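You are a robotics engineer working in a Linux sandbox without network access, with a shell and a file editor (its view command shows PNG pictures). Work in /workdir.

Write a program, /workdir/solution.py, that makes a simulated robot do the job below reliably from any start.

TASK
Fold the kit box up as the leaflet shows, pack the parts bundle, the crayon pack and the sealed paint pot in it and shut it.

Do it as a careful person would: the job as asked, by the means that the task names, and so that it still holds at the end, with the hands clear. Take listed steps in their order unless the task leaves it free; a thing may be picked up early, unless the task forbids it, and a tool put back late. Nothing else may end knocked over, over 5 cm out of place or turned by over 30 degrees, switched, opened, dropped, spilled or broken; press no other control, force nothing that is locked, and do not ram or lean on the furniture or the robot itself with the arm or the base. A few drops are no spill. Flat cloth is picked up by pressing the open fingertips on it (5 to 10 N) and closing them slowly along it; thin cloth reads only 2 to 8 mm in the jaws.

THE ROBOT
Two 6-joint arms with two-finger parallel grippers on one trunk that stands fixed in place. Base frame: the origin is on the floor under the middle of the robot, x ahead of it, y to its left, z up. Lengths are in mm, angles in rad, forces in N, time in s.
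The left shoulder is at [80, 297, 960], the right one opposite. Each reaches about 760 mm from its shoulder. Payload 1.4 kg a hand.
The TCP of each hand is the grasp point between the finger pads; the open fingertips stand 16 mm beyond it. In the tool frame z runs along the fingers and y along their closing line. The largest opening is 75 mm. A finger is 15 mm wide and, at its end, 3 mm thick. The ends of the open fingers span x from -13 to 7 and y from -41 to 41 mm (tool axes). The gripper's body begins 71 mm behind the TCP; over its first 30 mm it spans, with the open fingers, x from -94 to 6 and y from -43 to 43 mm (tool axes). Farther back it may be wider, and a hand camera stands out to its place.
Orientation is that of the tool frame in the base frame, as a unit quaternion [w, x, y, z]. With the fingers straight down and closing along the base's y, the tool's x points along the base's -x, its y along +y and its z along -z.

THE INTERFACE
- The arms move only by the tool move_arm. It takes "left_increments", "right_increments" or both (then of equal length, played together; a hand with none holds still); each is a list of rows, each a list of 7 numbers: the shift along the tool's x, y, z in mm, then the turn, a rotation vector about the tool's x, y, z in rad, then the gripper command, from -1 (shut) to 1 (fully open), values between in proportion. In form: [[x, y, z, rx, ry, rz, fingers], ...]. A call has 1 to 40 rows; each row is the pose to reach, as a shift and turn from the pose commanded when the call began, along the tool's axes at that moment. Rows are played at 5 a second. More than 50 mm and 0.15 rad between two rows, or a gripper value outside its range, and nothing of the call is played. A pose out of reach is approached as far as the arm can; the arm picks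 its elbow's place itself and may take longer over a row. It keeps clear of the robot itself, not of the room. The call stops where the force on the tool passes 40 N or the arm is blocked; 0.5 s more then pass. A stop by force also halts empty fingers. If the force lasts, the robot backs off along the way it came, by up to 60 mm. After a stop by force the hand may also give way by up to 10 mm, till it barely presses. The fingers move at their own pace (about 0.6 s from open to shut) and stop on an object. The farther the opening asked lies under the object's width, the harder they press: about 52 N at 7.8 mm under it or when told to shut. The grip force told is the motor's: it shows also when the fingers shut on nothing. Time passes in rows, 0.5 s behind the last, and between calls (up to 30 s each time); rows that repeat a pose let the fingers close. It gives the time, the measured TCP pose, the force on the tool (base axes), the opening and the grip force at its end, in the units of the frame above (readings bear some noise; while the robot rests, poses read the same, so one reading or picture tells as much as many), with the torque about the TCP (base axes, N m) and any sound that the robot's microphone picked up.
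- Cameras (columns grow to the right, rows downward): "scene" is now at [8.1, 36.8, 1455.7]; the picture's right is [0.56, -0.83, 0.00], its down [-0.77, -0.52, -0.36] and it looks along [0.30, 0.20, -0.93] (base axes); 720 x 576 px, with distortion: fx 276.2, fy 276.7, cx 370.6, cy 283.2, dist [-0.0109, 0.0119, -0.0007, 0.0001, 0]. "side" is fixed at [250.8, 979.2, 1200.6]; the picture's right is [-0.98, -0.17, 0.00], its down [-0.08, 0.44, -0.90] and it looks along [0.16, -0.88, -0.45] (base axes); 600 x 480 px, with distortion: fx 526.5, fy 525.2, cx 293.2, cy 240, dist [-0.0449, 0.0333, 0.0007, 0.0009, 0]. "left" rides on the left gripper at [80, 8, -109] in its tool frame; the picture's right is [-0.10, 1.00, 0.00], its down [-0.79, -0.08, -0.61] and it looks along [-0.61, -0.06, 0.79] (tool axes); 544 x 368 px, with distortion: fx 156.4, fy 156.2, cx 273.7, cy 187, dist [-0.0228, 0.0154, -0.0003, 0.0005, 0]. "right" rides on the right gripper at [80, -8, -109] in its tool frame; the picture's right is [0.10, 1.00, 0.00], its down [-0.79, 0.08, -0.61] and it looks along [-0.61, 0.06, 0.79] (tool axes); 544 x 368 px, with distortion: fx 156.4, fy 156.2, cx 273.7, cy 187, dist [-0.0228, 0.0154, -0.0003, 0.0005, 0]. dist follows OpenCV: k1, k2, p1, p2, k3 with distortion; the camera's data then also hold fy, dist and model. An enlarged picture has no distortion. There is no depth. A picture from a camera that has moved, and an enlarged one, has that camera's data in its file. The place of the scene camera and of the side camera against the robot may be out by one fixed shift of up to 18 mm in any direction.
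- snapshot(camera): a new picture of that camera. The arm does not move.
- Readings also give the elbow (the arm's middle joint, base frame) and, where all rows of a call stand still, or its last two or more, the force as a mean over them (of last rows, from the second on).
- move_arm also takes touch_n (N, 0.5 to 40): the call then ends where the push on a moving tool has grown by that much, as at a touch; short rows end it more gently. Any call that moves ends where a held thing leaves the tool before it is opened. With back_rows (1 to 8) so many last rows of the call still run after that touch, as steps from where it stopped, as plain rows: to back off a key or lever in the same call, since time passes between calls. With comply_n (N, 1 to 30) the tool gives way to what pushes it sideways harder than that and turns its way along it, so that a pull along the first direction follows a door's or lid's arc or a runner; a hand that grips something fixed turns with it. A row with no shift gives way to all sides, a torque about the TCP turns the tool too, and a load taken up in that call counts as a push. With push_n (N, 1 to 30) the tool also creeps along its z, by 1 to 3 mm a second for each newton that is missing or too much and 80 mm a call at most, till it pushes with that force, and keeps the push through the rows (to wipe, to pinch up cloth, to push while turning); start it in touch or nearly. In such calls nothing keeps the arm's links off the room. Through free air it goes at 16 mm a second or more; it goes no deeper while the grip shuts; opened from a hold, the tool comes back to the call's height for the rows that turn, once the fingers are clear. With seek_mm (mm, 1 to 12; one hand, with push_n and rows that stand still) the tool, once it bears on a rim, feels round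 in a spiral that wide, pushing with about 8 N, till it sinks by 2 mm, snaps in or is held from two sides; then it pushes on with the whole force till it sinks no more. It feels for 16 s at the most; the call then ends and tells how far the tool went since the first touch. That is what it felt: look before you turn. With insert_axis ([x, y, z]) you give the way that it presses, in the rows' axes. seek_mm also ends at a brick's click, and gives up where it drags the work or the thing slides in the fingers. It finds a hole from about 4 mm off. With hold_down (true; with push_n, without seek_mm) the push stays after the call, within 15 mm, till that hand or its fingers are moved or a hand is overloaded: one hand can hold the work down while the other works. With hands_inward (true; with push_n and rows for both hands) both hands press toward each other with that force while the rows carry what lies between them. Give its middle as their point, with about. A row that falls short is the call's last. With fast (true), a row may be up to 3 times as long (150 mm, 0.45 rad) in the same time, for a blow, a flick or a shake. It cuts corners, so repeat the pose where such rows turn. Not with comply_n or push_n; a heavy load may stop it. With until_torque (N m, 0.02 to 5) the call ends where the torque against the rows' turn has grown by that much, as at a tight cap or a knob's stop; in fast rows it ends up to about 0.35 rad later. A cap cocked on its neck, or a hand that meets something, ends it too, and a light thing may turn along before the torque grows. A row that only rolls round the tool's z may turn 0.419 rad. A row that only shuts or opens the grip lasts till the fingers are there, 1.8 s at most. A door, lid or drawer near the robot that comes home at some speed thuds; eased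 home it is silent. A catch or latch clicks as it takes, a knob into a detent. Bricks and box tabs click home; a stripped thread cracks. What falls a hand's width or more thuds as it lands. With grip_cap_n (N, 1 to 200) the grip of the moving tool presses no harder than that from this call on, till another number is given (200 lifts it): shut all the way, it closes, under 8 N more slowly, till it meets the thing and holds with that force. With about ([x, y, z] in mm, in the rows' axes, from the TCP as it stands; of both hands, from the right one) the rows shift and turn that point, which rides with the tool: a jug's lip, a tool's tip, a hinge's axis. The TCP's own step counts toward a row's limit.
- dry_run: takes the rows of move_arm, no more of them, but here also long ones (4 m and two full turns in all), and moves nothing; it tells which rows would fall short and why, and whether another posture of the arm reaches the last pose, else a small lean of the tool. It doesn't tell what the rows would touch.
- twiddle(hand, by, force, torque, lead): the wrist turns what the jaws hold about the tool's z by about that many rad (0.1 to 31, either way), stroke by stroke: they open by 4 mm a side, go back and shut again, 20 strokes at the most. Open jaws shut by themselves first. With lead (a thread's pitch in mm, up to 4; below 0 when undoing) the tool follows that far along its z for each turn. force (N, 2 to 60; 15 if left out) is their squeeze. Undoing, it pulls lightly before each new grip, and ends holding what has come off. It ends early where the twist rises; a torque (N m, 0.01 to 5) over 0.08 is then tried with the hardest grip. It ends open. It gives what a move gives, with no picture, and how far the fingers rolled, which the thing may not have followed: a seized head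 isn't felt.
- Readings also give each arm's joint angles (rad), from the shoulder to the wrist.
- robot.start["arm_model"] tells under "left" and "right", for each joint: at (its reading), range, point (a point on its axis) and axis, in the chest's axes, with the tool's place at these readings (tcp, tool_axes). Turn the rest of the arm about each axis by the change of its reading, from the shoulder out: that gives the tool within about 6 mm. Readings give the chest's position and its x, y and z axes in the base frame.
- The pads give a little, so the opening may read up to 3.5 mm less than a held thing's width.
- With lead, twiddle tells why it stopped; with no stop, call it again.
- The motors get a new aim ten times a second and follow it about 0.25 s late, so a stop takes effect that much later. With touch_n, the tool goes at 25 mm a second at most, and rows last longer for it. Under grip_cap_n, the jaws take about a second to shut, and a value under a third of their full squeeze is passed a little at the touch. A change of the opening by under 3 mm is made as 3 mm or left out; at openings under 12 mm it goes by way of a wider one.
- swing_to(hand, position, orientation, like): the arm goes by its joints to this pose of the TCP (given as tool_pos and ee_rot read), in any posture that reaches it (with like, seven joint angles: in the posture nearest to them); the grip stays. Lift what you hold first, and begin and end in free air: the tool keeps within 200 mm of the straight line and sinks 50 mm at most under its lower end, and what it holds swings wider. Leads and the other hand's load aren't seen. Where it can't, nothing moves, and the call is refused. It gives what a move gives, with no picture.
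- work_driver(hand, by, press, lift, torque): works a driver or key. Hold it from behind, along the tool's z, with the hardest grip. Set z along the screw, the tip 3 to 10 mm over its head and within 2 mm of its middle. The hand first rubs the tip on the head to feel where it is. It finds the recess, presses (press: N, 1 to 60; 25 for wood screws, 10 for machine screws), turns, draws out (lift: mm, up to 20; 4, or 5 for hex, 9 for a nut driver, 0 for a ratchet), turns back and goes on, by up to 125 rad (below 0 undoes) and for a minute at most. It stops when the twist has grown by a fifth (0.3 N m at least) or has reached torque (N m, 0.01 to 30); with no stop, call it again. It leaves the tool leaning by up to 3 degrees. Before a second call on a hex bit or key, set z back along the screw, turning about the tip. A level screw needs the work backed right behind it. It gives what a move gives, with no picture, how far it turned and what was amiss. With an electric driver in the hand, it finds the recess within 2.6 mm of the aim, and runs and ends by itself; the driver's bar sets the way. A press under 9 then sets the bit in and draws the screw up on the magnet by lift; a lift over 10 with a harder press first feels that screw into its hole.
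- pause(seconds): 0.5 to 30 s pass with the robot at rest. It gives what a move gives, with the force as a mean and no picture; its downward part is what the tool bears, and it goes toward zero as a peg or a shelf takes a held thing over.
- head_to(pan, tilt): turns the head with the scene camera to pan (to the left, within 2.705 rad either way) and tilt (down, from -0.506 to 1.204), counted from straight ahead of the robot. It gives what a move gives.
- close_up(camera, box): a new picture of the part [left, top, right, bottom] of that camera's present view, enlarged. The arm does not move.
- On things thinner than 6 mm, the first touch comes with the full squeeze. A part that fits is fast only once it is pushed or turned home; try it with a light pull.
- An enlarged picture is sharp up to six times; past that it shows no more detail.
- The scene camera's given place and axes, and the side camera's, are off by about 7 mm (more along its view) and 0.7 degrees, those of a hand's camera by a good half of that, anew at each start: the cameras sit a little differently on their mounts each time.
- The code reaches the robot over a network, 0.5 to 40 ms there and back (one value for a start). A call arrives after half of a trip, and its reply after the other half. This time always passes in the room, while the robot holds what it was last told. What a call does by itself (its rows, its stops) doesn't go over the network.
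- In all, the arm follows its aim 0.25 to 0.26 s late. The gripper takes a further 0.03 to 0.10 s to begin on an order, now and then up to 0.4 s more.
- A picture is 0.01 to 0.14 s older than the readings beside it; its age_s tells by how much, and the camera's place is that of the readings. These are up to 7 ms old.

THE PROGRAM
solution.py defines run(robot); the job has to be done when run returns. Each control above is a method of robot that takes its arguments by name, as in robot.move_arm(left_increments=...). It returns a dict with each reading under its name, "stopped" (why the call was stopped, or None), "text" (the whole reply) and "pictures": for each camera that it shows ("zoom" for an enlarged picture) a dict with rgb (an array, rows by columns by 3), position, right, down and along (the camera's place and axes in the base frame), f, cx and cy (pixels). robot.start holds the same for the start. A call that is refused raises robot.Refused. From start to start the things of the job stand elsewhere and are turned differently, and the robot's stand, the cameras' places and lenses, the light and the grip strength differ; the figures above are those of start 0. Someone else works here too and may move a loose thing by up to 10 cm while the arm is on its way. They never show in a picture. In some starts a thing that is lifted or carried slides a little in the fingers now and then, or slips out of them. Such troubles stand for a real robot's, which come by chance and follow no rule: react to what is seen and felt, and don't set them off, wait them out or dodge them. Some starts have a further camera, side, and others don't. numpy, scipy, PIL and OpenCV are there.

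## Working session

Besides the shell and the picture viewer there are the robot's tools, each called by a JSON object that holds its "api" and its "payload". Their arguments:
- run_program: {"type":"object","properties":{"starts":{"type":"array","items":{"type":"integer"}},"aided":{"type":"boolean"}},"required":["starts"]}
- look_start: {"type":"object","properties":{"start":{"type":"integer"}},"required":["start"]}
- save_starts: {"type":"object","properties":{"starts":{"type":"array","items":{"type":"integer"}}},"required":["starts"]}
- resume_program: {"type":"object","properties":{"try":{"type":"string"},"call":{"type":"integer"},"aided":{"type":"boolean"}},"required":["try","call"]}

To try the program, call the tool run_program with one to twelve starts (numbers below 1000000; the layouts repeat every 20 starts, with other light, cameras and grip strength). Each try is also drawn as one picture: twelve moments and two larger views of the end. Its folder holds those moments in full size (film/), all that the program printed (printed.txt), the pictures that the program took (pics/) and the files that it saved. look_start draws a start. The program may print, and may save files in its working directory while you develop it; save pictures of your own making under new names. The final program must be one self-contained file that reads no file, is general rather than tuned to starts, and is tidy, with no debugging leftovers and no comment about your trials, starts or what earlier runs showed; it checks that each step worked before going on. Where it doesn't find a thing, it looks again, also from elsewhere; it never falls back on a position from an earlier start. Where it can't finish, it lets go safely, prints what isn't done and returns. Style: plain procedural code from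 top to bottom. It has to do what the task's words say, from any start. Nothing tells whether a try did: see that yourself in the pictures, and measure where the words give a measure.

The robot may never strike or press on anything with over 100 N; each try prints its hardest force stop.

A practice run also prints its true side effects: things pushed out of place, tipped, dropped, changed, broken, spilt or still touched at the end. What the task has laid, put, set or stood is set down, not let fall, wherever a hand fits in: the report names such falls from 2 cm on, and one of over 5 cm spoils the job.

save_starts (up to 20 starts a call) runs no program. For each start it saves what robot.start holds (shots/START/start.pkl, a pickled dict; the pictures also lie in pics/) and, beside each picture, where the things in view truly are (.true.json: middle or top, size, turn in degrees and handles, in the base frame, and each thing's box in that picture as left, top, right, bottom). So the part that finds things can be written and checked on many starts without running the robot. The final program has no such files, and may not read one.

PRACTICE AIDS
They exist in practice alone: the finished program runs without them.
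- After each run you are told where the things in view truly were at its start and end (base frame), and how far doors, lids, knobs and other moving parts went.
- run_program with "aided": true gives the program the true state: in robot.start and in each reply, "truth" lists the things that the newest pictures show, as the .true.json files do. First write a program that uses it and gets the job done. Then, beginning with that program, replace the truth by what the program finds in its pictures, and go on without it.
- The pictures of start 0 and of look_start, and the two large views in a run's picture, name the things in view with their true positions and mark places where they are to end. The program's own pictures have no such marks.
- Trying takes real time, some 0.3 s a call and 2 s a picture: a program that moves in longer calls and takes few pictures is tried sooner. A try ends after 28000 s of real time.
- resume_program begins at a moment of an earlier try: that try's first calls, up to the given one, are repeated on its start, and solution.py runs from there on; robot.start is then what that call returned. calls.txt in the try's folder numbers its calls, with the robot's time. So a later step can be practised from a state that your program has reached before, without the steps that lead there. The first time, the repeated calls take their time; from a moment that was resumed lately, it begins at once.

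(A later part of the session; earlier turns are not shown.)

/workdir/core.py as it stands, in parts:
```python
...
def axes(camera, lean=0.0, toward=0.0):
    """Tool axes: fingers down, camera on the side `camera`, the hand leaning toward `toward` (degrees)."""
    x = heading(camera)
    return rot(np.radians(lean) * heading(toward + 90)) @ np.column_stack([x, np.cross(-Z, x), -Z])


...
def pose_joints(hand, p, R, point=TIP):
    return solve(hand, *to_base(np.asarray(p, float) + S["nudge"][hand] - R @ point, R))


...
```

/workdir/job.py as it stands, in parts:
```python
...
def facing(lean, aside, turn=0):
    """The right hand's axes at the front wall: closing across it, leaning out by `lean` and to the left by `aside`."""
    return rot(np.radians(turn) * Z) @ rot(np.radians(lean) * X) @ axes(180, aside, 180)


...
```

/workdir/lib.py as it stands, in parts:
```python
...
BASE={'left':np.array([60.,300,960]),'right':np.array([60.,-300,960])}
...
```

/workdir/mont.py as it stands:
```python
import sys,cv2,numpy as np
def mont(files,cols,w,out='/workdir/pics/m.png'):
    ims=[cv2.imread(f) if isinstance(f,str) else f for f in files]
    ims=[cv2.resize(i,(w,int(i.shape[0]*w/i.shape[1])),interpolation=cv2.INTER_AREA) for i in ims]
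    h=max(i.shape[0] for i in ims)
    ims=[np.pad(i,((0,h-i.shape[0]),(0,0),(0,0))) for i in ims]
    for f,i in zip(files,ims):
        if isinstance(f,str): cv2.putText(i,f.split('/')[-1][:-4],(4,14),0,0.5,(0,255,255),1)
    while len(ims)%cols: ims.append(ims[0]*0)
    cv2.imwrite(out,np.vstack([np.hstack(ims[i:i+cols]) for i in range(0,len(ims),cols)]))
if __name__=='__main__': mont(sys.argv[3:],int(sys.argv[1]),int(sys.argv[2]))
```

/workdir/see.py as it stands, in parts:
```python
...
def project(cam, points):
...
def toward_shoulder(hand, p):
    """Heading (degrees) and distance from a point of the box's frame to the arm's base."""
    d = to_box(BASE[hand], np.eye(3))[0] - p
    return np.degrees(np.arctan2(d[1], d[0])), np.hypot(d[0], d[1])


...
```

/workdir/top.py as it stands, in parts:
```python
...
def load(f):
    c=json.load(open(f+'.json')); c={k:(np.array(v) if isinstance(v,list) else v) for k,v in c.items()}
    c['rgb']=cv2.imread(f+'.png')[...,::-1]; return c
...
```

```bash
cd /workdir; cat see.py; cat dev.py
```

```text
from core import *

# The kit box in its own frame (u across, v toward the lid), measured flat: each panel's parent, a point
# of its hinge, the heading in which it lies from that hinge, and its outline.
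CARD = 2.7


def mirrored(outline):
    return [(-u, v) for u, v in outline[::-1]]


def both(outline):
    return outline + mirrored(outline)


PANELS = {
    "base": (None, (0, 0), 0, both([(94.3, -81.5), (94.3, 81.5)])),
    "front wall": ("base", (0, -81.5), -90, both([(95.4, -118.7), (95.4, -87), (94.3, -81.5)])),
    "wall top": ("front wall", (0, -118.7), -90, both([(91, -125.4), (91.4, -118.7)])),
    "inner wall": ("wall top", (0, -125.4), -90,
                   both([(34.3, -160), (36, -162.8), (67.9, -162.8), (69.3, -160), (88.5, -160), (91, -125.4)])),
    "back wall": ("base", (0, 81.5), 90, both([(94.3, 81.5), (94.3, 118.5)])),
    "lid": ("back wall", (0, 118.5), 90, both([(90.3, 118.5), (90.3, 271.8)])),
    "flap": ("lid", (0, 271.8), 90, both([(84.8, 271.8), (73.4, 301.4)])),
}
for name, parent, (u, v), lies, outline in (
        ("side", "base", (94, 0), 0, [(94, -79), (131.2, -79), (131.2, 79), (94, 79)]),
        ("front ear", "side", (113, -78.1), -90, [(97.4, -78.1), (97.4, -125.2), (119, -125.2), (129.4, -105.4), (129.4, -78.1)]),
        ("back ear", "side", (113, 78.1), 90, [(129.4, 78.1), (129.4, 103.1), (119, 123), (97.7, 123), (97.7, 78.1)]),
        ("wing", "lid", (89.4, 195), 0,
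         [(89.4, 125.3), (99, 128.9), (109.5, 140.3), (118.9, 157.5), (118.9, 254.5), (89.4, 266.1)])):
    PANELS["right " + name] = (parent.replace("side", "right side"), (u, v), lies, outline)
    PANELS["left " + name] = (parent.replace("side", "left side"), (-u, v), 180 - lies, mirrored(outline))


def panel_pose(name, angles):
    """Rotation and shift that take a panel from the flat blank to where these hinge angles (degrees) put it."""
    parent, (u, v), lies, _ = PANELS[name]
    if parent is None:
        return np.eye(3), np.zeros(3)
    R0, t0 = panel_pose(parent, angles)
    R, hinge = rot(np.radians(angles.get(name, 0)) * heading(lies - 90)), np.array([u, v, CARD / 2])
    return R0 @ R, t0 + R0 @ (hinge - R @ hinge)


def project(cam, points):
    d = np.asarray(points, float) - cam["position"]
    depth = np.maximum(d @ cam["along"], 1.0)
    x, y = d @ cam["right"] / depth, d @ cam["down"] / depth
    k1, k2, p1, p2, k3 = cam.get("dist", np.zeros(5))
    r2 = np.minimum(x * x + y * y, 6.0)
    k = 1 + r2 * (k1 + r2 * (k2 + r2 * k3))
    x, y = x * k + 2 * p1 * x * y + p2 * (r2 + 2 * x * x), y * k + 2 * p2 * x * y + p1 * (r2 + 2 * y * y)
    return np.stack([cam["cx"] + cam["f"] * x, cam["cy"] + cam.get("fy", cam["f"]) * y], axis=-1)


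def carried(cam, R, t):
    """The camera's data after the rigid motion x -> R x + t."""
    return dict(cam, position=R @ cam["position"] + t, **{k: R @ cam[k] for k in ("right", "down", "along")})


def hand_picture(hand, box=None):
    """A picture of the hand's camera, with the camera's data in the tool's frame."""
    robot = S["robot"]
    cam = robot.close_up(camera=hand, box=box)["pictures"]["zoom"] if box else robot.snapshot(camera=hand)["pictures"][hand]
    p, R = chain(hand, read_joints(hand))[:2]
    cam = carried(cam, R.T, -R.T @ p)
    return dict(cam, position=S["eye"].get(hand, cam["position"]))


def in_box_frame(hand, cam):
    p, R = to_box(*chain(hand, true_joints(hand))[:2])
    return carried(cam, R, p)


def find_eye(hand):
    """Place the hand's camera against the fingers, from the open fingertips seen over the card."""
    cam = hand_picture(hand, [194, 122, 354, 230])
    half = S["reply"][hand + "_width"] / 2 + 0.85
    tips, seen = np.array([[5, -half, 16], [5, half, 16]]), []
    along, across = np.meshgrid(np.arange(-18, 16, 0.125), np.arange(-16, 16, 0.125), indexing="ij")
    for tip in tips:
        at = project(cam, tip)
        up = unit(at - project(cam, tip + [0, np.sign(tip[1]) * 1.5, -15])) * cam["f"] / 145
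        side = np.array([-up[1], up[0]])
        grid = at + along[..., None] * up + across[..., None] * side
        patch = map_coordinates(cam["rgb"][..., 0].astype(np.float32), [grid[..., 1], grid[..., 0]], order=1)
        patch = cv2.GaussianBlur(patch, (0, 0), 1.5)
        dark = (patch < np.percentile(patch, [3, 70]).mean()).astype(np.uint8)
        count, labels = cv2.connectedComponents(cv2.morphologyEx(dark, cv2.MORPH_OPEN, np.ones((9, 9))))
        finger = labels == 1 + np.argmax(np.bincount(labels[:16].ravel(), minlength=count + 1)[1:])
        top = np.nonzero(finger.any(axis=1))[0].max(initial=12)
        middle = np.nonzero(finger[top - 10:top - 4])[1].mean()
        seen.append(at + along[top, 0] * up + (middle * 0.125 - 16) * side)
    fit = least_squares(lambda d: (project(cam, tips - d) - seen).ravel(), np.zeros(3))
    if np.abs(fit.fun).max() * 145 / cam["f"] < 1.2 and np.abs(fit.x).max() < 16:
        S["eye"][hand] = cam["position"] + fit.x
    return fit.x


def silhouette(cam, angles):
    """Points on the box's outline as this camera sees it: their panels, flat places and edge directions."""
    mask = np.zeros(cam["rgb"].shape[:2], np.uint8)
    names, places, ways = [], [], []
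    for name, (_, _, _, outline) in PANELS.items():
        R, t = panel_pose(name, angles)
        face = CARD if (R.T @ (cam["position"] - t))[2] > 0 else 0.0
        corners = np.array([(u, v, face) for u, v in outline])
        ring = []
        for a, b in zip(corners, np.roll(corners, -1, axis=0)):
            length = np.linalg.norm(b - a)
            ring += list(np.linspace(a, b, int(length / 20) + 2))
            for s in np.linspace(3, length - 3, int(length / 6)) if length > 12 else []:
                names.append(name), places.append(a + (b - a) * s / length), ways.append((b - a) / length)
        cv2.fillPoly(mask, [np.clip(project(cam, np.array(ring) @ R.T + t), -4000, 4000).round().astype(np.int32)], 1)
    names, places, ways = np.array(names), np.array(places), np.array(ways)
    points = folded(names, places, angles)
    at = project(cam, points)
    way = project(cam, folded(names, places + ways, angles)) - at
    normal = way[:, ::-1] * [1, -1] / np.maximum(np.linalg.norm(way, axis=1, keepdims=True), 1e-6)
    reach = 2 + 3 * cam["f"] / np.linalg.norm(points - cam["position"], axis=1, keepdims=True)
    ahead, behind = (map_coordinates(mask, (at + s * reach * normal).T[::-1], order=0, cval=1) for s in (1, -1))
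    keep = (ahead != behind) & ((points - cam["position"]) @ cam["along"] > 30)
    return names[keep], places[keep], (ways * np.where(ahead, -1, 1)[:, None])[keep]


def folded(names, places, angles):
    points = np.empty_like(places)
    for name in set(names):
        R, t = panel_pose(name, angles)
        points[names == name] = places[names == name] @ R.T + t
    return points


def fit_box(cam, angles, free=(), tilt=0.004, reaches=(24, 12, 6, 3, 2)):
    """Fit the box's outline to the edges of the card in a picture.

    Gives the box's turn and shift, its hinge angles, and how many outline points lie on an edge."""
    picture = cv2.GaussianBlur(cam["rgb"].astype(np.float32), (0, 0), 0.7)
    brown = picture[..., 0] - picture[..., 2]
    x = np.zeros(6 + len(free))
    spread = np.array([40, 40, 150 * tilt, tilt, tilt, 0.2] + [0.3] * len(free))

    def state(x):
        R = rot(x[3:6])
        return carried(cam, R.T, -R.T @ x[:3]), {**angles, **{n: angles.get(n, 0) + np.degrees(a) for n, a in zip(free, x[6:])}}

    def pixels(x, places):
        view, now = state(x)
        return project(view, folded(names, places, now))

    for reach in reaches:
        view, now = state(x)
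        names, places, ways = silhouette(view, now)
        if len(names) < 8:
            return rot(x[3:6]), x[:3], now, 0
        at = pixels(x, places)
        way = pixels(x, places + ways) - at
        normal = way[:, ::-1] * [1, -1] / np.linalg.norm(way, axis=1, keepdims=True)
        scale = cam["f"] / ((folded(names, places, now) - view["position"]) @ view["along"])
        half = max(3, int(reach * np.median(scale)))
        steps = np.arange(-half - 2, half + 2.1, 0.5)
        profile = map_coordinates(brown, (at[:, None] + normal[:, None] * steps[:, None]).T[::-1], order=1, cval=np.nan).T
        drop, steps = np.nan_to_num(profile[:, :-4] - profile[:, 4:]), steps[2:-2]
        best = np.clip(np.argmax(drop * (1 - 0.3 * np.abs(steps) / half), axis=1), 1, len(steps) - 2)
        before, peak, after = (drop[np.arange(len(best)), best + k] for k in (-1, 0, 1))
        fine = np.clip(0.25 * (before - after) / np.minimum(before - 2 * peak + after, -1e-6), -0.5, 0.5)
        edge = at + normal * (steps[best] + fine)[:, None]
        for _ in range(4):
            at = pixels(x, places)
            miss = ((edge - at) * normal).sum(axis=1)
            slope = np.array([((pixels(x + d, places) - at) * normal).sum(axis=1) * 1e4 for d in np.eye(len(x)) * 1e-4]).T
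            weight = (peak > 22) / (1 + (miss / (scale * max(0.6, reach / 3))) ** 2) ** 2 / max(1.0, reach / 3) ** 2
            stiff = np.diag(spread ** -2.0)
            x = x + np.linalg.solve(slope.T @ (slope * weight[:, None]) + stiff, slope.T @ (weight * miss) - stiff @ x)
    good = (peak > 22) & (np.abs(miss) < np.maximum(scale, 0.8))
    S["seen"] = {name: int(good[names == name].sum()) for name in PANELS}
    return rot(x[3:6]), x[:3], state(x)[1], int(good.sum())


def shift_box(R, t):
    RB, tB = S["box"]
    S["box"] = (RB @ rot(Z * rotvec(R)[2]), tB + RB @ (t * [1, 1, 0]))


def look(hand, free=()):
    """Bring the box's place, and these hinge angles, up to date from the hand's camera."""
    cam = S["cam"] = in_box_frame(hand, hand_picture(hand))
    R, t, angles, count = fit_box(cam, S["angle"], free)
    S["fit"] = (R, t, angles)
    if count >= 25:
        shift_box(R, t)
        S["angle"] = angles
    return count


def fit_arms(looks, box):
    """The joints' offsets and the box's place that explain where the cameras saw the tools."""
    def misses(x):
        RB, rows = rot(Z * x[3]) @ box[0], []
        for hand, q, p, R in looks:
            p1, R1 = chain(hand, q + x[4:].reshape(2, 6)[HANDS.index(hand)])[:2]
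            rows += [p1 - box[1] - x[:3] - RB @ p, 150 * rotvec(R1 @ (RB @ R).T)]
        return np.concatenate(rows + [x[:4] / [10, 10, 3, 0.03], x[4:] / np.tile([0.025, 0.03, 0.03, 0.04, 0.04, 0.06], 2)])

    fit = least_squares(misses, np.zeros(16), loss="soft_l1", f_scale=2.0)
    S["box"] = (rot(Z * fit.x[3]) @ box[0], box[1] + fit.x[:3])
    for hand, offset in zip(HANDS, fit.x[4:].reshape(2, 6)):
        S["goal"][hand] = S["goal"][hand] + offset - S["offset"][hand]
        S["offset"][hand] = offset
    return fit.fun[:-16].reshape(-1, 6)


def toward_shoulder(hand, p):
    """Heading (degrees) and distance from a point of the box's frame to the arm's base."""
    d = to_box(BASE[hand], np.eye(3))[0] - p
    return np.degrees(np.arctan2(d[1], d[0])), np.hypot(d[0], d[1])


def park(hand):
    swing(hand, np.array([-0.8 if hand == "left" else -0.5, 0, 1.7, 1.3, 1.57, 0]))


def calibrate():
    """Both hands look at the flat blank from several postures."""
    box, looks = S["box"], []
    views = {"right": (((0, 0, 45), 0, 0, 0), ((-40, 40, 50), -50, 10, 60), ((0, -40, 45), 50, 10, -60)),
             "left": (((0, 0, 45), 0, 0, 0), ((-50, -20, 45), 60, 22, 150), ((40, -30, 45), -60, 22, -90),
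                      ((0, 30, 50), -10, 25, 0))}
    park("left")
    for hand in ("right", "left"):
        for k, (p, turn, lean, way) in enumerate(views[hand]):
            back, far = toward_shoulder(hand, p)
            R = rot(np.radians(lean) * heading(back + way + 90)) @ axes(back + turn, np.clip((far - 420) / 4, 0, 45), back)
            if k == 0:
                swing(hand, pose_joints(hand, np.add(p, [0, 0, 60]), R)[0], 75)
            move(hand, p, R, 75, wait=1)
            if hand not in S["eye"]:
                print("eye", hand, find_eye(hand))
            cam = hand_picture(hand)
            Rb, tb, _, count = fit_box(in_box_frame(hand, cam), {}, tilt=0.05, reaches=(32, 20, 12, 6, 3, 2))
            if count >= 50:
                tcp, tool = to_box(*chain(hand, true_joints(hand))[:2])
                looks.append((hand, read_joints(hand), Rb.T @ (tcp - tb), Rb.T @ tool))
                misses = fit_arms(looks, box)
            print("  look", hand, count, tb, np.degrees(rotvec(Rb)))
        move(hand, np.add(p, [0, 0, 50]), R)
        if hand == "right":
            park(hand)
    print("cal", misses.std().round(2), S["box"][1] - box[1], np.degrees(S["offset"]["left"]), np.degrees(S["offset"]["right"]))
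import pickle,sys,glob
from see import *
T=CARD
np.set_printoptions(precision=1,suppress=True,linewidth=170)
def truth(r=None): return {t['name'].replace('kit box ',''):t for t in (r or S['reply']).get('truth',[])}
SH={'left side':'LS','right side':'RS','left front ear':'LFE','right front ear':'RFE','front wall':'FW','wall top':'WT','inner wall':'IW','left back ear':'LBE','right back ear':'RBE','back wall':'BW','lid':'LID','left lid wing':'LW','right lid wing':'RW','lid flap':'FL','flap':'FL','left wing':'LW','right wing':'RW'}
def angles():
    t=truth(); b=t.get('kit box')
    la=S.setdefault('la',{}); ch=[k for k in SH if k in t and abs(t[k]['now']-la.get(k,0))>1.5]
    la.update({k:t[k]['now'] for k in ch})
    s=' '.join(f"{SH[k]}={t[k]['now']:.0f}" for k in ch)
    if b:
        k=(b['centre'],b['yaw'],b['tilt'])
        if k!=S.get('lastb'): s+=" box %d,%d,%d %d t%s"%(*k[0],k[1],k[2])
        S['lastb']=k
    return s
class Count:
    def __init__(s,robot,n=0): s.robot=robot; s.n=n; s.start=robot.start; s.Refused=robot.Refused
    def __getattr__(s,k):
        f=getattr(s.robot,k)
        def g(**kw):
            s.n+=1; return f(**kw)
        return g
def keep(name='state'):
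    S['n']=S['robot'].n; print('KEEP',name,'call',S['n']); pickle.dump({k:v for k,v in S.items() if k not in('robot',)},open(name+'.pkl','wb'))
def restore(robot,f):
    a,b=f.split('/'); S.update(pickle.load(open(glob.glob(f'/workdir/runs/{a}_*/{b}.pkl')[0],'rb'))); S['robot']=Count(robot,S['n'])
def say(h,tag='',point=TIP):
    r=S['reply']; R=to_box(*chain(h,true_joints(h))[:2])[1]
    print(tag,h[0],where(h,point),'lean',np.degrees(np.arcsin(-R[:2,2])).round(0),'F',(S['box'][0].T@r[h+'_wrist_force']).round(0),'w%.1f g%.0f'%(r[h+'_width'],r[h+'_grip_force']),angles(),*[l for l in r['text'].split('\n') if 'sound' in l or 'hear' in l or 'click' in l])
def pic(p=(0,0,20),half=110,cam='side'):
    c=S['cams'][cam]; u,v=project(c,to_base(np.array(p,float),np.eye(3))[0]); H,W=c['rgb'].shape[:2]
    hv=half*H/W; u=np.clip(u,half,W-half); v=np.clip(v,hv,H-hv)
    return S['robot'].close_up(camera=cam,box=[int(u-half),int(v-hv),int(u+half),int(v+hv)])['pictures']['zoom']
def rest(): S['reply']=S['robot'].pause(seconds=0.5)
def begin(robot):
    wake(Count(robot)); S['angle']={}; S['cams']=robot.start['pictures']
    b=truth(robot.start)['kit box']; S['box']=(rot([0,0,np.radians(b['yaw'])]),np.array([*b['centre'][:2],740.]))
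def tbox(t=None):
    "true box pose, from the pivots and middles of the parts"
    t=t or truth(); b=t['kit box']; return rot([0,0,np.radians(b['yaw'])]),np.array([*b['centre'][:2],740.])
def retruth(old=None):
    R1,t1=tbox(); R0,t0=S.get('tb') or old
    RB,tB=S['box']; S['box']=(R1@R0.T@RB,tB+t1-t0); S['tb']=(R1,t1)

def overlay(name=None):
    cam=S['cam']; R,t,ang=S['fit']; view=carried(cam,R.T,-R.T@t); k=2
    im=cv2.resize(cam['rgb'][...,::-1].copy(),None,fx=k,fy=k)
    n,p,w=silhouette(view,ang)
    for q in project(view,folded(n,p,ang)): cv2.circle(im,tuple(((q+.5)*k*16-8).astype(int).tolist()),16,(0,255,0),-1,cv2.LINE_AA,4)
    S['ov']=S.get('ov',0)+1; cv2.imwrite(f"ov{S['ov']:02d}.png",im)
def tlook(h,free=(),ov=False):
    n=look(h,free); R,t,ang=S['fit']
    print('  look',n,t,'%.1f'%np.degrees(rotvec(R)[2]),' '.join(f'{SH[k]}={ang[k]:.0f}' for k in free))
    if ov: overlay()
```

```bash
cd /workdir; cat job.py; cat solution.py
```

```text
from dev import *


def inner_tip(side, width):
    return (0, side * (width / 2 + 1.6), 16)


def outer_pad(side, width):
    return (0, -side * width / 2, 16)


def best_side(hand, poses):
    """Of the two ways round for the tool, the one that leaves the joints most room. poses(side): (p, R, point)."""
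    return max((1, -1), key=lambda side: min(min(pose_joints(hand, *pose)[1] for pose in poses(side)), 0.5)
               - 0.02 * np.abs(pose_joints(hand, *poses(side)[0])[0] - S["goal"][hand]).max())


def travel(hand, p, R, opening, point=TIP, height=75):
    """Up, over at that height, and down to p."""
    here = where(hand)
    if here[2] < height - 10:
        move(hand, [here[0], here[1], height], pace=40)
    swing(hand, pose_joints(hand, [p[0], p[1], max(p[2], height)], R, point)[0], opening)
    if p[2] < height:
        move(hand, p, R, opening, point, pace=25)


def pin(hand, spot, R, opening, point, force=20):
    """Set one fingertip down on the card and press."""
    move(hand, spot + 5 * Z, R, opening, point, pace=12)
    settle(hand)
    follow(hand, step(spot - 2 * Z, R, opening, point, pace=3), step(spot, R, opening, point, (0, 0, -force), pace=4))


def width(hand):
    return S["reply"][hand + "_width"]


def crease(hand, hinge, inward, length, side, leans=(24, 36), inside=5, squeeze=20, hold=0):
    """With one fingertip on the card beside a hinge, the other lifts the edge beyond it."""
    R = lambda lean: axes(inward + 90 * side, lean, inward)
    tip = lambda w=None: inner_tip(side, width(hand) if w is None else w)
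    down = (0, 0, -29)
    spot, span = hinge + inside * heading(inward), length + inside - 3.2
    pin(hand, spot, R(-3.3), span + 7, tip(span + 7), 29); say(hand, "pin", tip())
    move(hand, spot, None, span - 9, tip(span), down, wait=4, grip_cap_n=squeeze); say(hand, "squeeze", tip())
    for lean in leans:
        move(hand, spot, R(lean), span - 9, tip(), down, pace=12, wait=hold * (lean == leans[-1])); say(hand, str(lean), tip())
    follow(hand, step(spot, None, None, tip(), pace=10), step(spot + 16 * Z, None, None, tip(), pace=8)); say(hand, "up", tip())


def scoop(hand, hinge, inward, length, side, most):
    """Take a slightly raised panel by its rim, and fold it over to that angle."""
    n = heading(inward)
    R = lambda lean: axes(inward + 90 * side, lean, inward)
    foot, w = hinge * [1, 1, 0], length + 7
    move(hand, foot - (length + 3) * n + 22 * Z, R(-6), w, outer_pad(side, w), pace=20)
    move(hand, foot - (length + 3) * n + 6 * Z, R(-6), w, outer_pad(side, w), pace=10)
    settle(hand)
    move(hand, foot - (length + 1) * n, R(-6), w, outer_pad(side, w), pace=3, wait=1); say(hand, "down", outer_pad(side, w))
    follow(hand, step(foot - (length - 4) * n + 1 * Z, R(-6), 26, outer_pad(side, 26), pace=4, wait=2),
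           step(foot - (length - 9) * n + 7 * Z, R(-6), 14, outer_pad(side, 14), pace=4, wait=2), grip_cap_n=200); say(hand, "14")
    rim = lambda angle: foot + 1.35 * Z + (length - 12) * (np.sin(np.radians(angle)) * Z - np.cos(np.radians(angle)) * n)
    follow(hand, step(foot - 10 * n + (length - 19) * Z, R(-4), 0, pace=7), step(rim(85), R(-4), 0, pace=7, wait=1)); say(hand, "pinch")
    follow(hand, *[step(rim(angle), R(angle - 90), 0, pace=20) for angle in (105, 120, most)], step(rim(most), wait=1)); say(hand, "over")
    follow(hand, *[step(rim(angle), R(angle - 90), 0, pace=25) for angle in (115, 95)], step(rim(95), None, 40, wait=2),
           step(rim(95) + 35 * Z, None, 40)); say(hand, "off")


def fold_up(hand, name, most=136):
    _, (u, v), lies, outline = PANELS[name]
    hinge, inward = np.array([u, v, CARD]), lies + 180
    length = max(np.subtract(outline, (u, v)) @ heading(lies)[:2])
    side = best_side(hand, lambda side: [(hinge + z * Z, axes(inward + 90 * side, lean, inward), TIP)
                                         for z, lean in ((0, -6), (20, most - 90))])
    travel(hand, hinge + 45 * Z, axes(inward + 90 * side), length + 9, inner_tip(side, length + 9))
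    tlook(hand)
    crease(hand, hinge, inward, length, side)
    scoop(hand, hinge, inward, length, side, most)
    S["angle"][name] = 75
    tlook(hand, [name])


def fold_front_ear(hand, which):
    """One fingertip holds the base down while the other goes round the ear's hinge."""
    m = 1 if which == "left" else -1
    corner = np.array([-94 * m, -78.1, CARD])
    spot = corner + [54 * m, 12, 0]
    poses = []
    for edge in ((-20, 10), (-18, -3), (-15, -13), (-6, -18), (4, -19), (12, -15), (18, -9), (21, 1), (20, 10), (17, 17)):
        d = np.subtract((54, 12), edge)
        w = np.sqrt(d @ d - 36)
        way = 90 + m * (np.degrees(np.arctan2(d[1], d[0]) + np.arctan2(6, w)) - 90)
        poses.append((axes(way + 90 * m, 7, way), w - 1.6, inner_tip(m, w - 1.6)))
    travel(hand, spot + 50 * Z, *poses[0])
    tlook(hand, [which + " side"])
    pin(hand, spot, *poses[0], 16); say(hand, "pin", poses[0][2])
    for k in (1, 4, 7):
        follow(hand, *[step(spot, *pose, (0, 0, -16), pace=15) for pose in poses[k:k + 3]], grip_cap_n=200); say(hand, "sweep", poses[k + 2][2])
    keep("ear")
    follow(hand, *[step(spot, *pose, (0, 0, -16), pace=25) for pose in poses[8:5:-1]],
           step(spot, *poses[6], pace=15), step(spot + 50 * Z, *poses[6], pace=15)); say(hand, "off")
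    S["angle"][which + " front ear"] = 80
    tlook(hand, [which + " side", which + " front ear"], True)


def hold_base(spot):
    """The left hand keeps the box from sliding."""
    back = toward_shoulder("left", spot)[0]
    R = axes(back, 15, back)
    travel("left", spot + 25 * Z, R, 0)
    pin("left", spot, R, 0, (6, 0, 16), 27); say("left", "hold")


def facing(lean, aside, turn=0):
    """The right hand's axes at the front wall: closing across it, leaning out by `lean` and to the left by `aside`."""
    return rot(np.radians(turn) * Z) @ rot(np.radians(lean) * X) @ axes(180, aside, 180)


def front_lean():
    return next(a for a in range(0, 45, 5) if min(pose_joints("right", [0, v, z], facing(lean, a))[1]
                                                  for v, z, lean in ((-170, 0, 32), (-70, 10, 0), (-70, 70, 0))) > 0.12)


def raise_front():
    """The right hand's finger goes under the front strip and pushes it upright."""
    hand, aside, w = "right", front_lean(), 50
    R = lambda lean: facing(lean, aside, -aside * lean / 40)
    nose = (6, -w / 2, 16)
    at = lambda v, z: np.array([-6, v, z])
    travel(hand, at(-125, 60), R(15), w, nose, 110)
    tlook(hand, [], True)
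    move(hand, at(-167, 10), R(28), w, nose); settle(hand)
    follow(hand, step(at(-166, -3), point=nose, pace=4), step(at(-166, -3), point=nose, push=(0, 0, -4))); say(hand, "down", nose)
    z = where(hand, nose)[2]
    move(hand, at(-155, z), point=nose, push=(0, 4, 0), pace=5, wait=1); say(hand, "under", nose)
    for v, dz, lean in ((-148, 14, 28), (-138, 30, 28), (-124, 42, 28), (-105, 40, 22), (-80, 30, 3)):
        move(hand, at(v, z + dz), R(lean), w, nose, pace=8); say(hand, "raise", nose)
    pic((0, -80, 30), 110)
    keep("raised")
    S["reply"] = S["robot"].pause(seconds=2)
    follow(hand, step(at(-120, 45), R(15), 75, nose), step(at(-140, 95), R(20), 75, nose)); say(hand, "off", nose)


def roll_over(u=0.0):
    hand, aside = "right", front_lean()
    R = lambda lean: facing(lean, aside)
    nose = lambda w: (6 * min(aside / 10, 1), w / 2 + 3.3, 16)
    at = lambda v, z: np.array([u, v, z])
    follow(hand, step(at(-165, 95), R(20), 10, nose(10)), step(at(-155, 40), R(25), 10, nose(10))); say(hand, "behind", nose(10))
    for v, z, lean, w in ((-115, 36, 22, 10), (-86, 36, 5, 31), (-83, 64, 0, 31)):
        move(hand, at(v, z), R(lean), w, nose(w), pace=10); say(hand, "high", nose(w))
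    keep("high")
    for v, z in ((-67, 62), (-58, 53), (-55, 42)):
        move(hand, at(v, z), R(0), 31, nose(31), pace=5); say(hand, "over", nose(31))
    pic((0, -80, 30), 110)
    for v, z, w in ((-56, 30, 28), (-58, 20, 23), (-59, 11, 20)):
        move(hand, at(v, z), R(0), w, nose(w), pace=4); say(hand, "die", nose(w))
    pic((0, -80, 30), 110)
    keep("die")
    move(hand, at(-70, 11), R(0), 0, nose(9.4), pace=4, wait=4, grip_cap_n=200); say(hand, "squeeze", nose(9.4))
    pic((0, -80, 30), 110)
import sys; sys.path.insert(0,'/workdir')
from job import *
def run(robot):
    restore(robot,'037/hold')
    raise_front(); keep('front')
    if truth()['front wall']['now']>20: roll_over()
    keep()
```

View /workdir/pics/leaf.png

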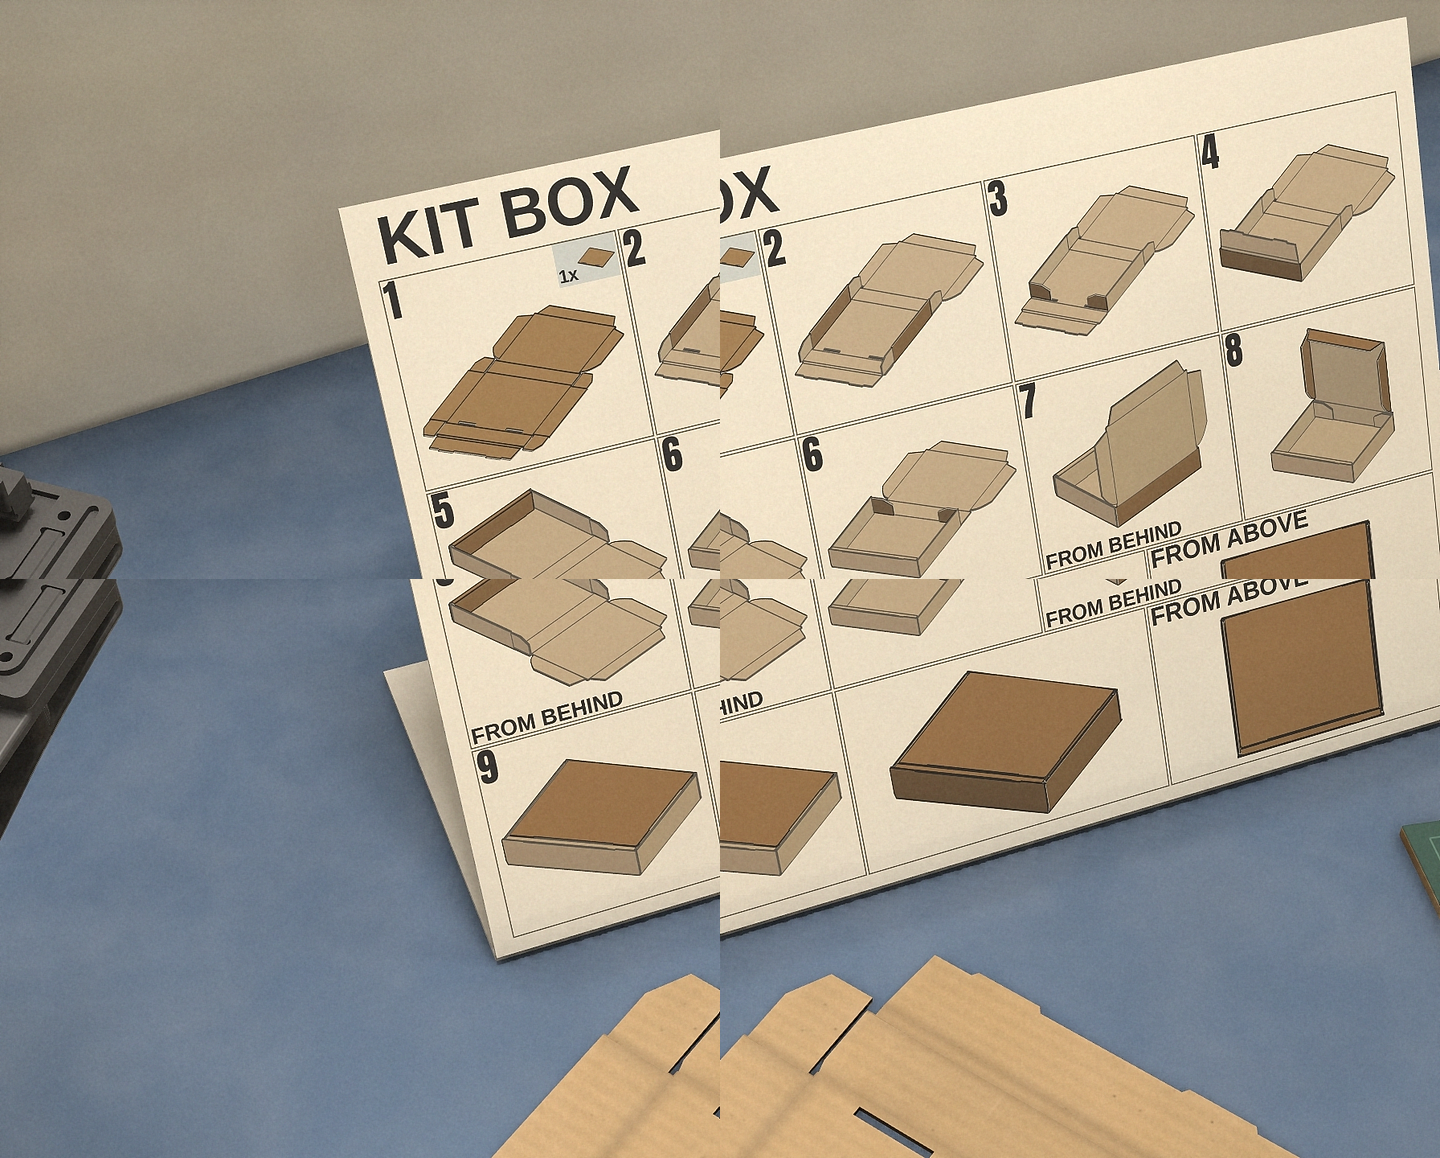

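```bash
cd /workdir; ls runs | tail -15; ls runs/042_start18 runs/042_start18/pics; cat runs/042_start18/printed.txt; python3 -c "
import json
d=json.load(open('shots/18/pics/000_scene.true.json'))
for t in (d if isinstance(d,list) else d.get('things',d)): print(t)
"
```

```text
029_start18
030_start18
031_start18
032_start18
033_start18
034_start18
035_start18
036_start18
037_start18
038_start18
038_start5
039_start18
040_start18
041_start18
042_start18
runs/042_start18:
calls.txt
film
film.png
front.pkl
ov01.png
pics
printed.txt
raised.pkl
solution.py
state.pkl

runs/042_start18/pics:
157_right.json
157_right.png
170_zoom.json
170_zoom.png
  look 27 [-4.3  1.9 -0. ] -0.1 
down r [  -8.  -166.7   -4.7] lean [-19. -23.] F [-7. -0.  7.] w49.8 g0 
under r [  -5.7 -154.7   -1.4] lean [-20. -24.] F [ 4. -5.  2.] w50.2 g1  box 378,122,741 35 t0
raise r [  -7.3 -156.2    3.7] lean [-20. -23.] F [ 6. -2. -3.] w50.2 g0 FW=2 WT=6
raise r [  -6.7 -152.4   18.1] lean [-20. -21.] F [ 5. -3. -3.] w50.2 g1 FW=8 WT=11 IW=4
raise r [  -6.4 -147.9   27.6] lean [-20. -19.] F [ 4. -4. -3.] w50.2 g1 FW=12 WT=14 IW=6
raise r [  -6.5 -145.5   27.4] lean [-19. -12.] F [-13.  -6.   1.] w50.5 g4 WT=17 IW=8
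raise r [  -5.9 -141.2   31.2] lean [-15.   8.] F [ -8. -10.   3.] w50.9 g5 WT=20 IW=11 box 378,123,741 35 t0
KEEP raised call 135
off r [  -7.8 -143.9   92.2] lean [-17. -17.] F [-7.  1. -2.] w74.9 g0 FW=-0 WT=6 IW=-0
KEEP front call 137
KEEP state call 137
{'name': 'kit box', 'centre': [376.0, 122.0, 741.0], 'size': [188.0, 163.0, 3.0], 'yaw': 35.0, 'tilt': 0, 'foot_top_z': [740.0, 743.0], 'box': [312, 259, 400, 345]}
{'name': 'parts bundle', 'centre': [658.0, -39.0, 755.0], 'size': [84.0, 50.0, 16.0], 'yaw': -37.0, 'tilt': 0, 'foot_top_z': [747.0, 763.0], 'box': [414, 204, 447, 232]}
{'name': 'kit box inside', 'top': [375.0, 123.0, 743.0], 'size': [161.0, 126.0], 'yaw': 35.0}
{'name': 'crayon pack', 'centre': [610.0, -103.0, 755.0], 'size': [74.0, 40.0, 17.0], 'yaw': -37.0, 'tilt': 0, 'foot_top_z': [747.0, 764.0]}
{'name': 'sealed paint pot', 'centre': [563.0, -168.0, 759.0], 'size': [38.0, 38.0, 24.0], 'yaw': -37.0, 'tilt': 0, 'foot_top_z': [747.0, 771.0]}
{'name': 'kit box left side', 'centre': [284.0, 57.0, 741.0], 'moves': 'turns', 'axis': [-0.57, 0.82, 0.0], 'pivot': [299.0, 68.0, 741.0], 'now': 0.0, 'shut_open': [90.0, 0.0], 'box': [337, 319, 406, 359]}
{'name': 'kit box left front ear', 'centre': [342.0, -25.0, 741.0], 'handles': [[358.0, -35.0, 741.0]], 'moves': 'turns', 'axis': [-0.82, -0.57, 0.0], 'pivot': [328.0, -7.0, 741.0], 'now': 0.0, 'shut_open': [90.0, 0.0], 'box': [399, 312, 421, 331]}
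{'name': 'kit box back wall', 'centre': [319.0, 204.0, 741.0], 'moves': 'turns', 'axis': [0.82, 0.57, 0.0], 'pivot': [329.0, 189.0, 741.0], 'now': -0.0, 'shut_open': [90.0, 0.0], 'box': [296, 281, 336, 351]}
{'name': 'kit box left back ear', 'centre': [227.0, 139.0, 741.0], 'handles': [[225.0, 156.0, 741.0]], 'moves': 'turns', 'axis': [0.82, 0.57, 0.0], 'pivot': [239.0, 121.0, 741.0], 'now': 0.0, 'shut_open': [90.0, 0.0], 'box': [320, 346, 343, 362]}
{'name': 'kit box front wall', 'centre': [434.0, 40.0, 741.0], 'moves': 'turns', 'axis': [-0.82, -0.57, 0.0], 'pivot': [423.0, 55.0, 741.0], 'now': -0.0, 'shut_open': [90.0, 0.0], 'box': [375, 253, 414, 318]}
{'name': 'kit box wall top', 'centre': [446.0, 22.0, 741.0], 'moves': 'turns', 'axis': [-0.82, -0.57, 0.0], 'pivot': [444.0, 25.0, 741.0], 'now': 0.0, 'shut_open': [90.0, 0.0], 'box': [381, 254, 415, 311]}
{'name': 'kit box right side', 'centre': [468.0, 187.0, 741.0], 'moves': 'turns', 'axis': [0.57, -0.82, 0.0], 'pivot': [453.0, 176.0, 741.0], 'now': 0.0, 'shut_open': [90.0, 0.0], 'box': [307, 253, 366, 273]}
{'name': 'kit box inner wall', 'centre': [459.0, 4.0, 741.0], 'handles': [[464.0, -4.0, 741.0]], 'moves': 'turns', 'axis': [-0.82, -0.57, 0.0], 'pivot': [448.0, 19.0, 741.0], 'now': 0.0, 'shut_open': [90.0, 0.0], 'box': [384, 249, 427, 310]}
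{'name': 'kit box lid', 'centre': [264.0, 282.0, 741.0], 'moves': 'turns', 'axis': [0.82, 0.57, 0.0], 'pivot': [308.0, 219.0, 741.0], 'now': 0.0, 'shut_open': [90.0, 0.0], 'box': [236, 286, 320, 364]}
{'name': 'kit box right back ear', 'centre': [411.0, 268.0, 741.0], 'handles': [[399.0, 278.0, 741.0]], 'moves': 'turns', 'axis': [0.82, 0.57, 0.0], 'pivot': [424.0, 251.0, 741.0], 'now': 0.0, 'shut_open': [90.0, 0.0], 'box': [292, 268, 308, 284]}
{'name': 'kit box left lid wing', 'centre': [178.0, 225.0, 741.0], 'handles': [[168.0, 227.0, 741.0]], 'moves': 'turns', 'axis': [-0.57, 0.82, 0.0], 'pivot': [191.0, 231.0, 741.0], 'now': 0.0, 'shut_open': [90.0, 0.0], 'box': [286, 351, 318, 368]}
```

```bash
cd /workdir
cat > reach.py <<'E'
from job import *
TP=np.load('truepose.npy')
def setup(k):
    x,y,a=TP[k][:3]
    if abs(a)<3.2: a=np.degrees(a)
    S.update(offset={h:np.zeros(6) for h in HANDS},nudge={h:np.zeros(3) for h in HANDS},box=(rot(Z*np.radians(a)),np.array([x,y,740.])))
    return x,y,a
E
cat > r1.py <<'E'
from reach import *
def tip(t):
    R=rot(-np.radians(t)*X); P=np.array([0,121,0.]); return (lambda p:P+R@(np.array(p,float)-P)),R
for k in range(20):
    x,y,a=setup(k)
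    out=[]
    for t in (0,25):
        f,Rt=tip(t)
        out.append(pose_joints('left',f([94,50,10]),Rt@axes(90,10,90))[1])
    f,Rt=tip(20)
    best=[]
    for lean in (30,40):
      best.append([round(min(pose_joints('right',p,facing(l,s,-s*l/40*0))[1] for p,l in ((f([0,-150,-20]),lean),(f([0,-128,40]),lean),([0,-80,60],0),([0,-70,10],0))),2) for s in (0,10,20,30,40)])
    print(k,int(x),int(y),int(a),np.round(out,2).tolist(),np.array(best).tolist(),np.round(toward_shoulder('left',np.zeros(3))),np.round(toward_shoulder('right',np.zeros(3))))
E
python3 r1.py
```

```text
0 359 255 22 [0.82, 0.58] [[-1.01, -0.64, -0.26, 0.11, 0.46], [-1.01, -0.64, -0.26, 0.11, 0.46]] [149. 303.] [-141.  631.]
1 347 184 36 [0.99, 0.7] [[-0.6, -0.18, 0.26, 0.7, 1.12], [-0.6, -0.18, 0.26, 0.7, 0.97]] [121. 310.] [-157.  563.]
2 421 122 71 [1.08, 0.54] [[-2.14, -1.82, -1.48, -1.1, -0.69], [-2.38, -2.08, -1.75, -1.37, -0.94]] [ 82. 403.] [158. 556.]
3 323 157 62 [0.68, 0.24] [[-1.21, -0.82, -0.39, 0.05, 0.51], [-1.38, -1.0, -0.57, -0.11, 0.37]] [ 89. 299.] [177. 528.]
4 431 137 53 [1.01, 0.78] [[-1.68, -1.29, -0.86, -0.41, 0.05], [-1.85, -1.46, -1.03, -0.57, -0.09]] [102. 406.] [176. 573.]
5 299 150 25 [0.88, 0.63] [[0.13, 0.51, 0.9, 0.94, 0.75], [0.13, 0.51, 0.9, 0.89, 0.7]] [123. 282.] [-143.  511.]
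6 406 192 52 [1.06, 0.72] [[-1.68, -1.26, -0.81, -0.35, 0.12], [-1.82, -1.39, -0.93, -0.45, 0.03]] [110. 363.] [-178.  602.]
7 380 55 28 [0.94, 0.94] [[0.1, 0.53, 0.9, 0.99, 0.97], [0.05, 0.5, 0.81, 0.81, 0.85]] [114. 403.] [-161.  478.]
8 392 165 43 [1.04, 0.77] [[-1.06, -0.62, -0.16, 0.31, 0.77], [-1.15, -0.71, -0.23, 0.26, 0.73]] [114. 359.] [-169.  572.]
9 341 170 47 [0.88, 0.51] [[-0.78, -0.35, 0.12, 0.59, 0.98], [-0.88, -0.43, 0.04, 0.53, 0.82]] [108. 310.] [-168.  548.]
10 403 273 19 [0.74, 0.52] [[-1.37, -1.0, -0.62, -0.25, 0.09], [-1.37, -1.0, -0.62, -0.25, 0.09]] [156. 345.] [-141.  668.]
11 335 210 39 [0.92, 0.66] [[-0.77, -0.35, 0.09, 0.52, 0.95], [-0.77, -0.35, 0.09, 0.52, 0.95]] [123. 290.] [-157.  581.]
12 363 231 12 [0.74, 0.5] [[-0.68, -0.35, -0.02, 0.3, 0.59], [-0.68, -0.35, -0.02, 0.3, 0.59]] [155. 311.] [-132.  612.]
13 333 202 69 [0.65, 0.23] [[-1.8, -1.42, -1.01, -0.57, -0.12], [-1.99, -1.62, -1.21, -0.76, -0.28]] [ 91. 290.] [172. 572.]
14 376 249 68 [0.88, 0.47] [[-2.4, -2.01, -1.59, -1.15, -0.69], [-2.58, -2.2, -1.78, -1.32, -0.83]] [103. 321.] [172. 634.]
15 390 109 18 [0.88, 0.99] [[-0.09, 0.31, 0.71, 1.1, 0.89], [-0.09, 0.31, 0.71, 0.99, 0.85]] [132. 381.] [-147.  527.]
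16 310 93 24 [1.02, 0.68] [[0.48, 0.76, 1.03, 0.84, 0.64], [0.48, 0.76, 0.88, 0.81, 0.61]] [116. 325.] [-147.  467.]
17 367 93 31 [1.01, 0.83] [[-0.02, 0.42, 0.86, 1.02, 1.02], [-0.03, 0.42, 0.82, 0.84, 0.89]] [115. 371.] [-159.  500.]
18 376 121 35 [1.03, 0.8] [[-0.37, 0.08, 0.54, 1.0, 1.04], [-0.4, 0.06, 0.55, 0.83, 0.88]] [116. 363.] [-162.  527.]
19 365 97 20 [0.95, 0.98] [[0.14, 0.54, 0.95, 1.01, 0.8], [0.14, 0.54, 0.89, 0.96, 0.77]] [126. 367.] [-148.  501.]
```

```bash
cd /workdir; cat top.py | head -40; cat > top2.py <<'E'
from reach import *
import pickle,json
ims=[]
for k in range(20):
    st=pickle.load(open(f'shots/{k}/start.pkl','rb'))
    cam=st['pictures']['scene']
    s=3.0
    xs=np.arange(950,-50,-s); ys=np.arange(650,-450,-s)
    G=np.stack([*np.meshgrid(xs,ys,indexing='ij'),np.full((len(xs),len(ys)),741.)],-1)
    uv=project(cam,G).astype(np.float32)
    im=cv2.remap(cam['rgb'][...,::-1].copy(),uv[...,0],uv[...,1],cv2.INTER_LINEAR)
    for b in BASE.values(): cv2.circle(im,(int((650-b[1])/s),int((950-b[0])/s)),5,(0,0,255),-1)
    cv2.circle(im,(int((650+300)/s),int((950-60)/s)),int(520/s),(0,255,255),1)
    cv2.putText(im,str(k),(5,25),0,0.8,(0,255,0),2)
    ims.append(im)
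cv2.imwrite('pics/top.png',np.vstack([np.hstack(ims[i:i+5]) for i in range(0,20,5)]))
E
python3 top2.py
```

```text
from lib import *
import json
from mont import mont
def load(f):
    c=json.load(open(f+'.json')); c={k:(np.array(v) if isinstance(v,list) else v) for k,v in c.items()}
    c['rgb']=cv2.imread(f+'.png')[...,::-1]; return c
def rect(c,P):
    uv=project(c,P).astype(np.float32); return cv2.remap(np.ascontiguousarray(c['rgb'][...,::-1]),uv[...,0],uv[...,1],cv2.INTER_CUBIC)
if __name__=='__main__':
    ims=[]
    for s in range(20):
        X,Y=np.meshgrid(np.arange(950,0,-3.),np.arange(650,-400,-3.),indexing='ij')
        im=rect(load(f'shots/{s}/pics/000_scene'),np.dstack([X,Y,X*0+742])); cv2.putText(im,str(s),(4,20),0,0.7,(0,0,255),2); ims.append(im)
    mont(ims,5,350)
```

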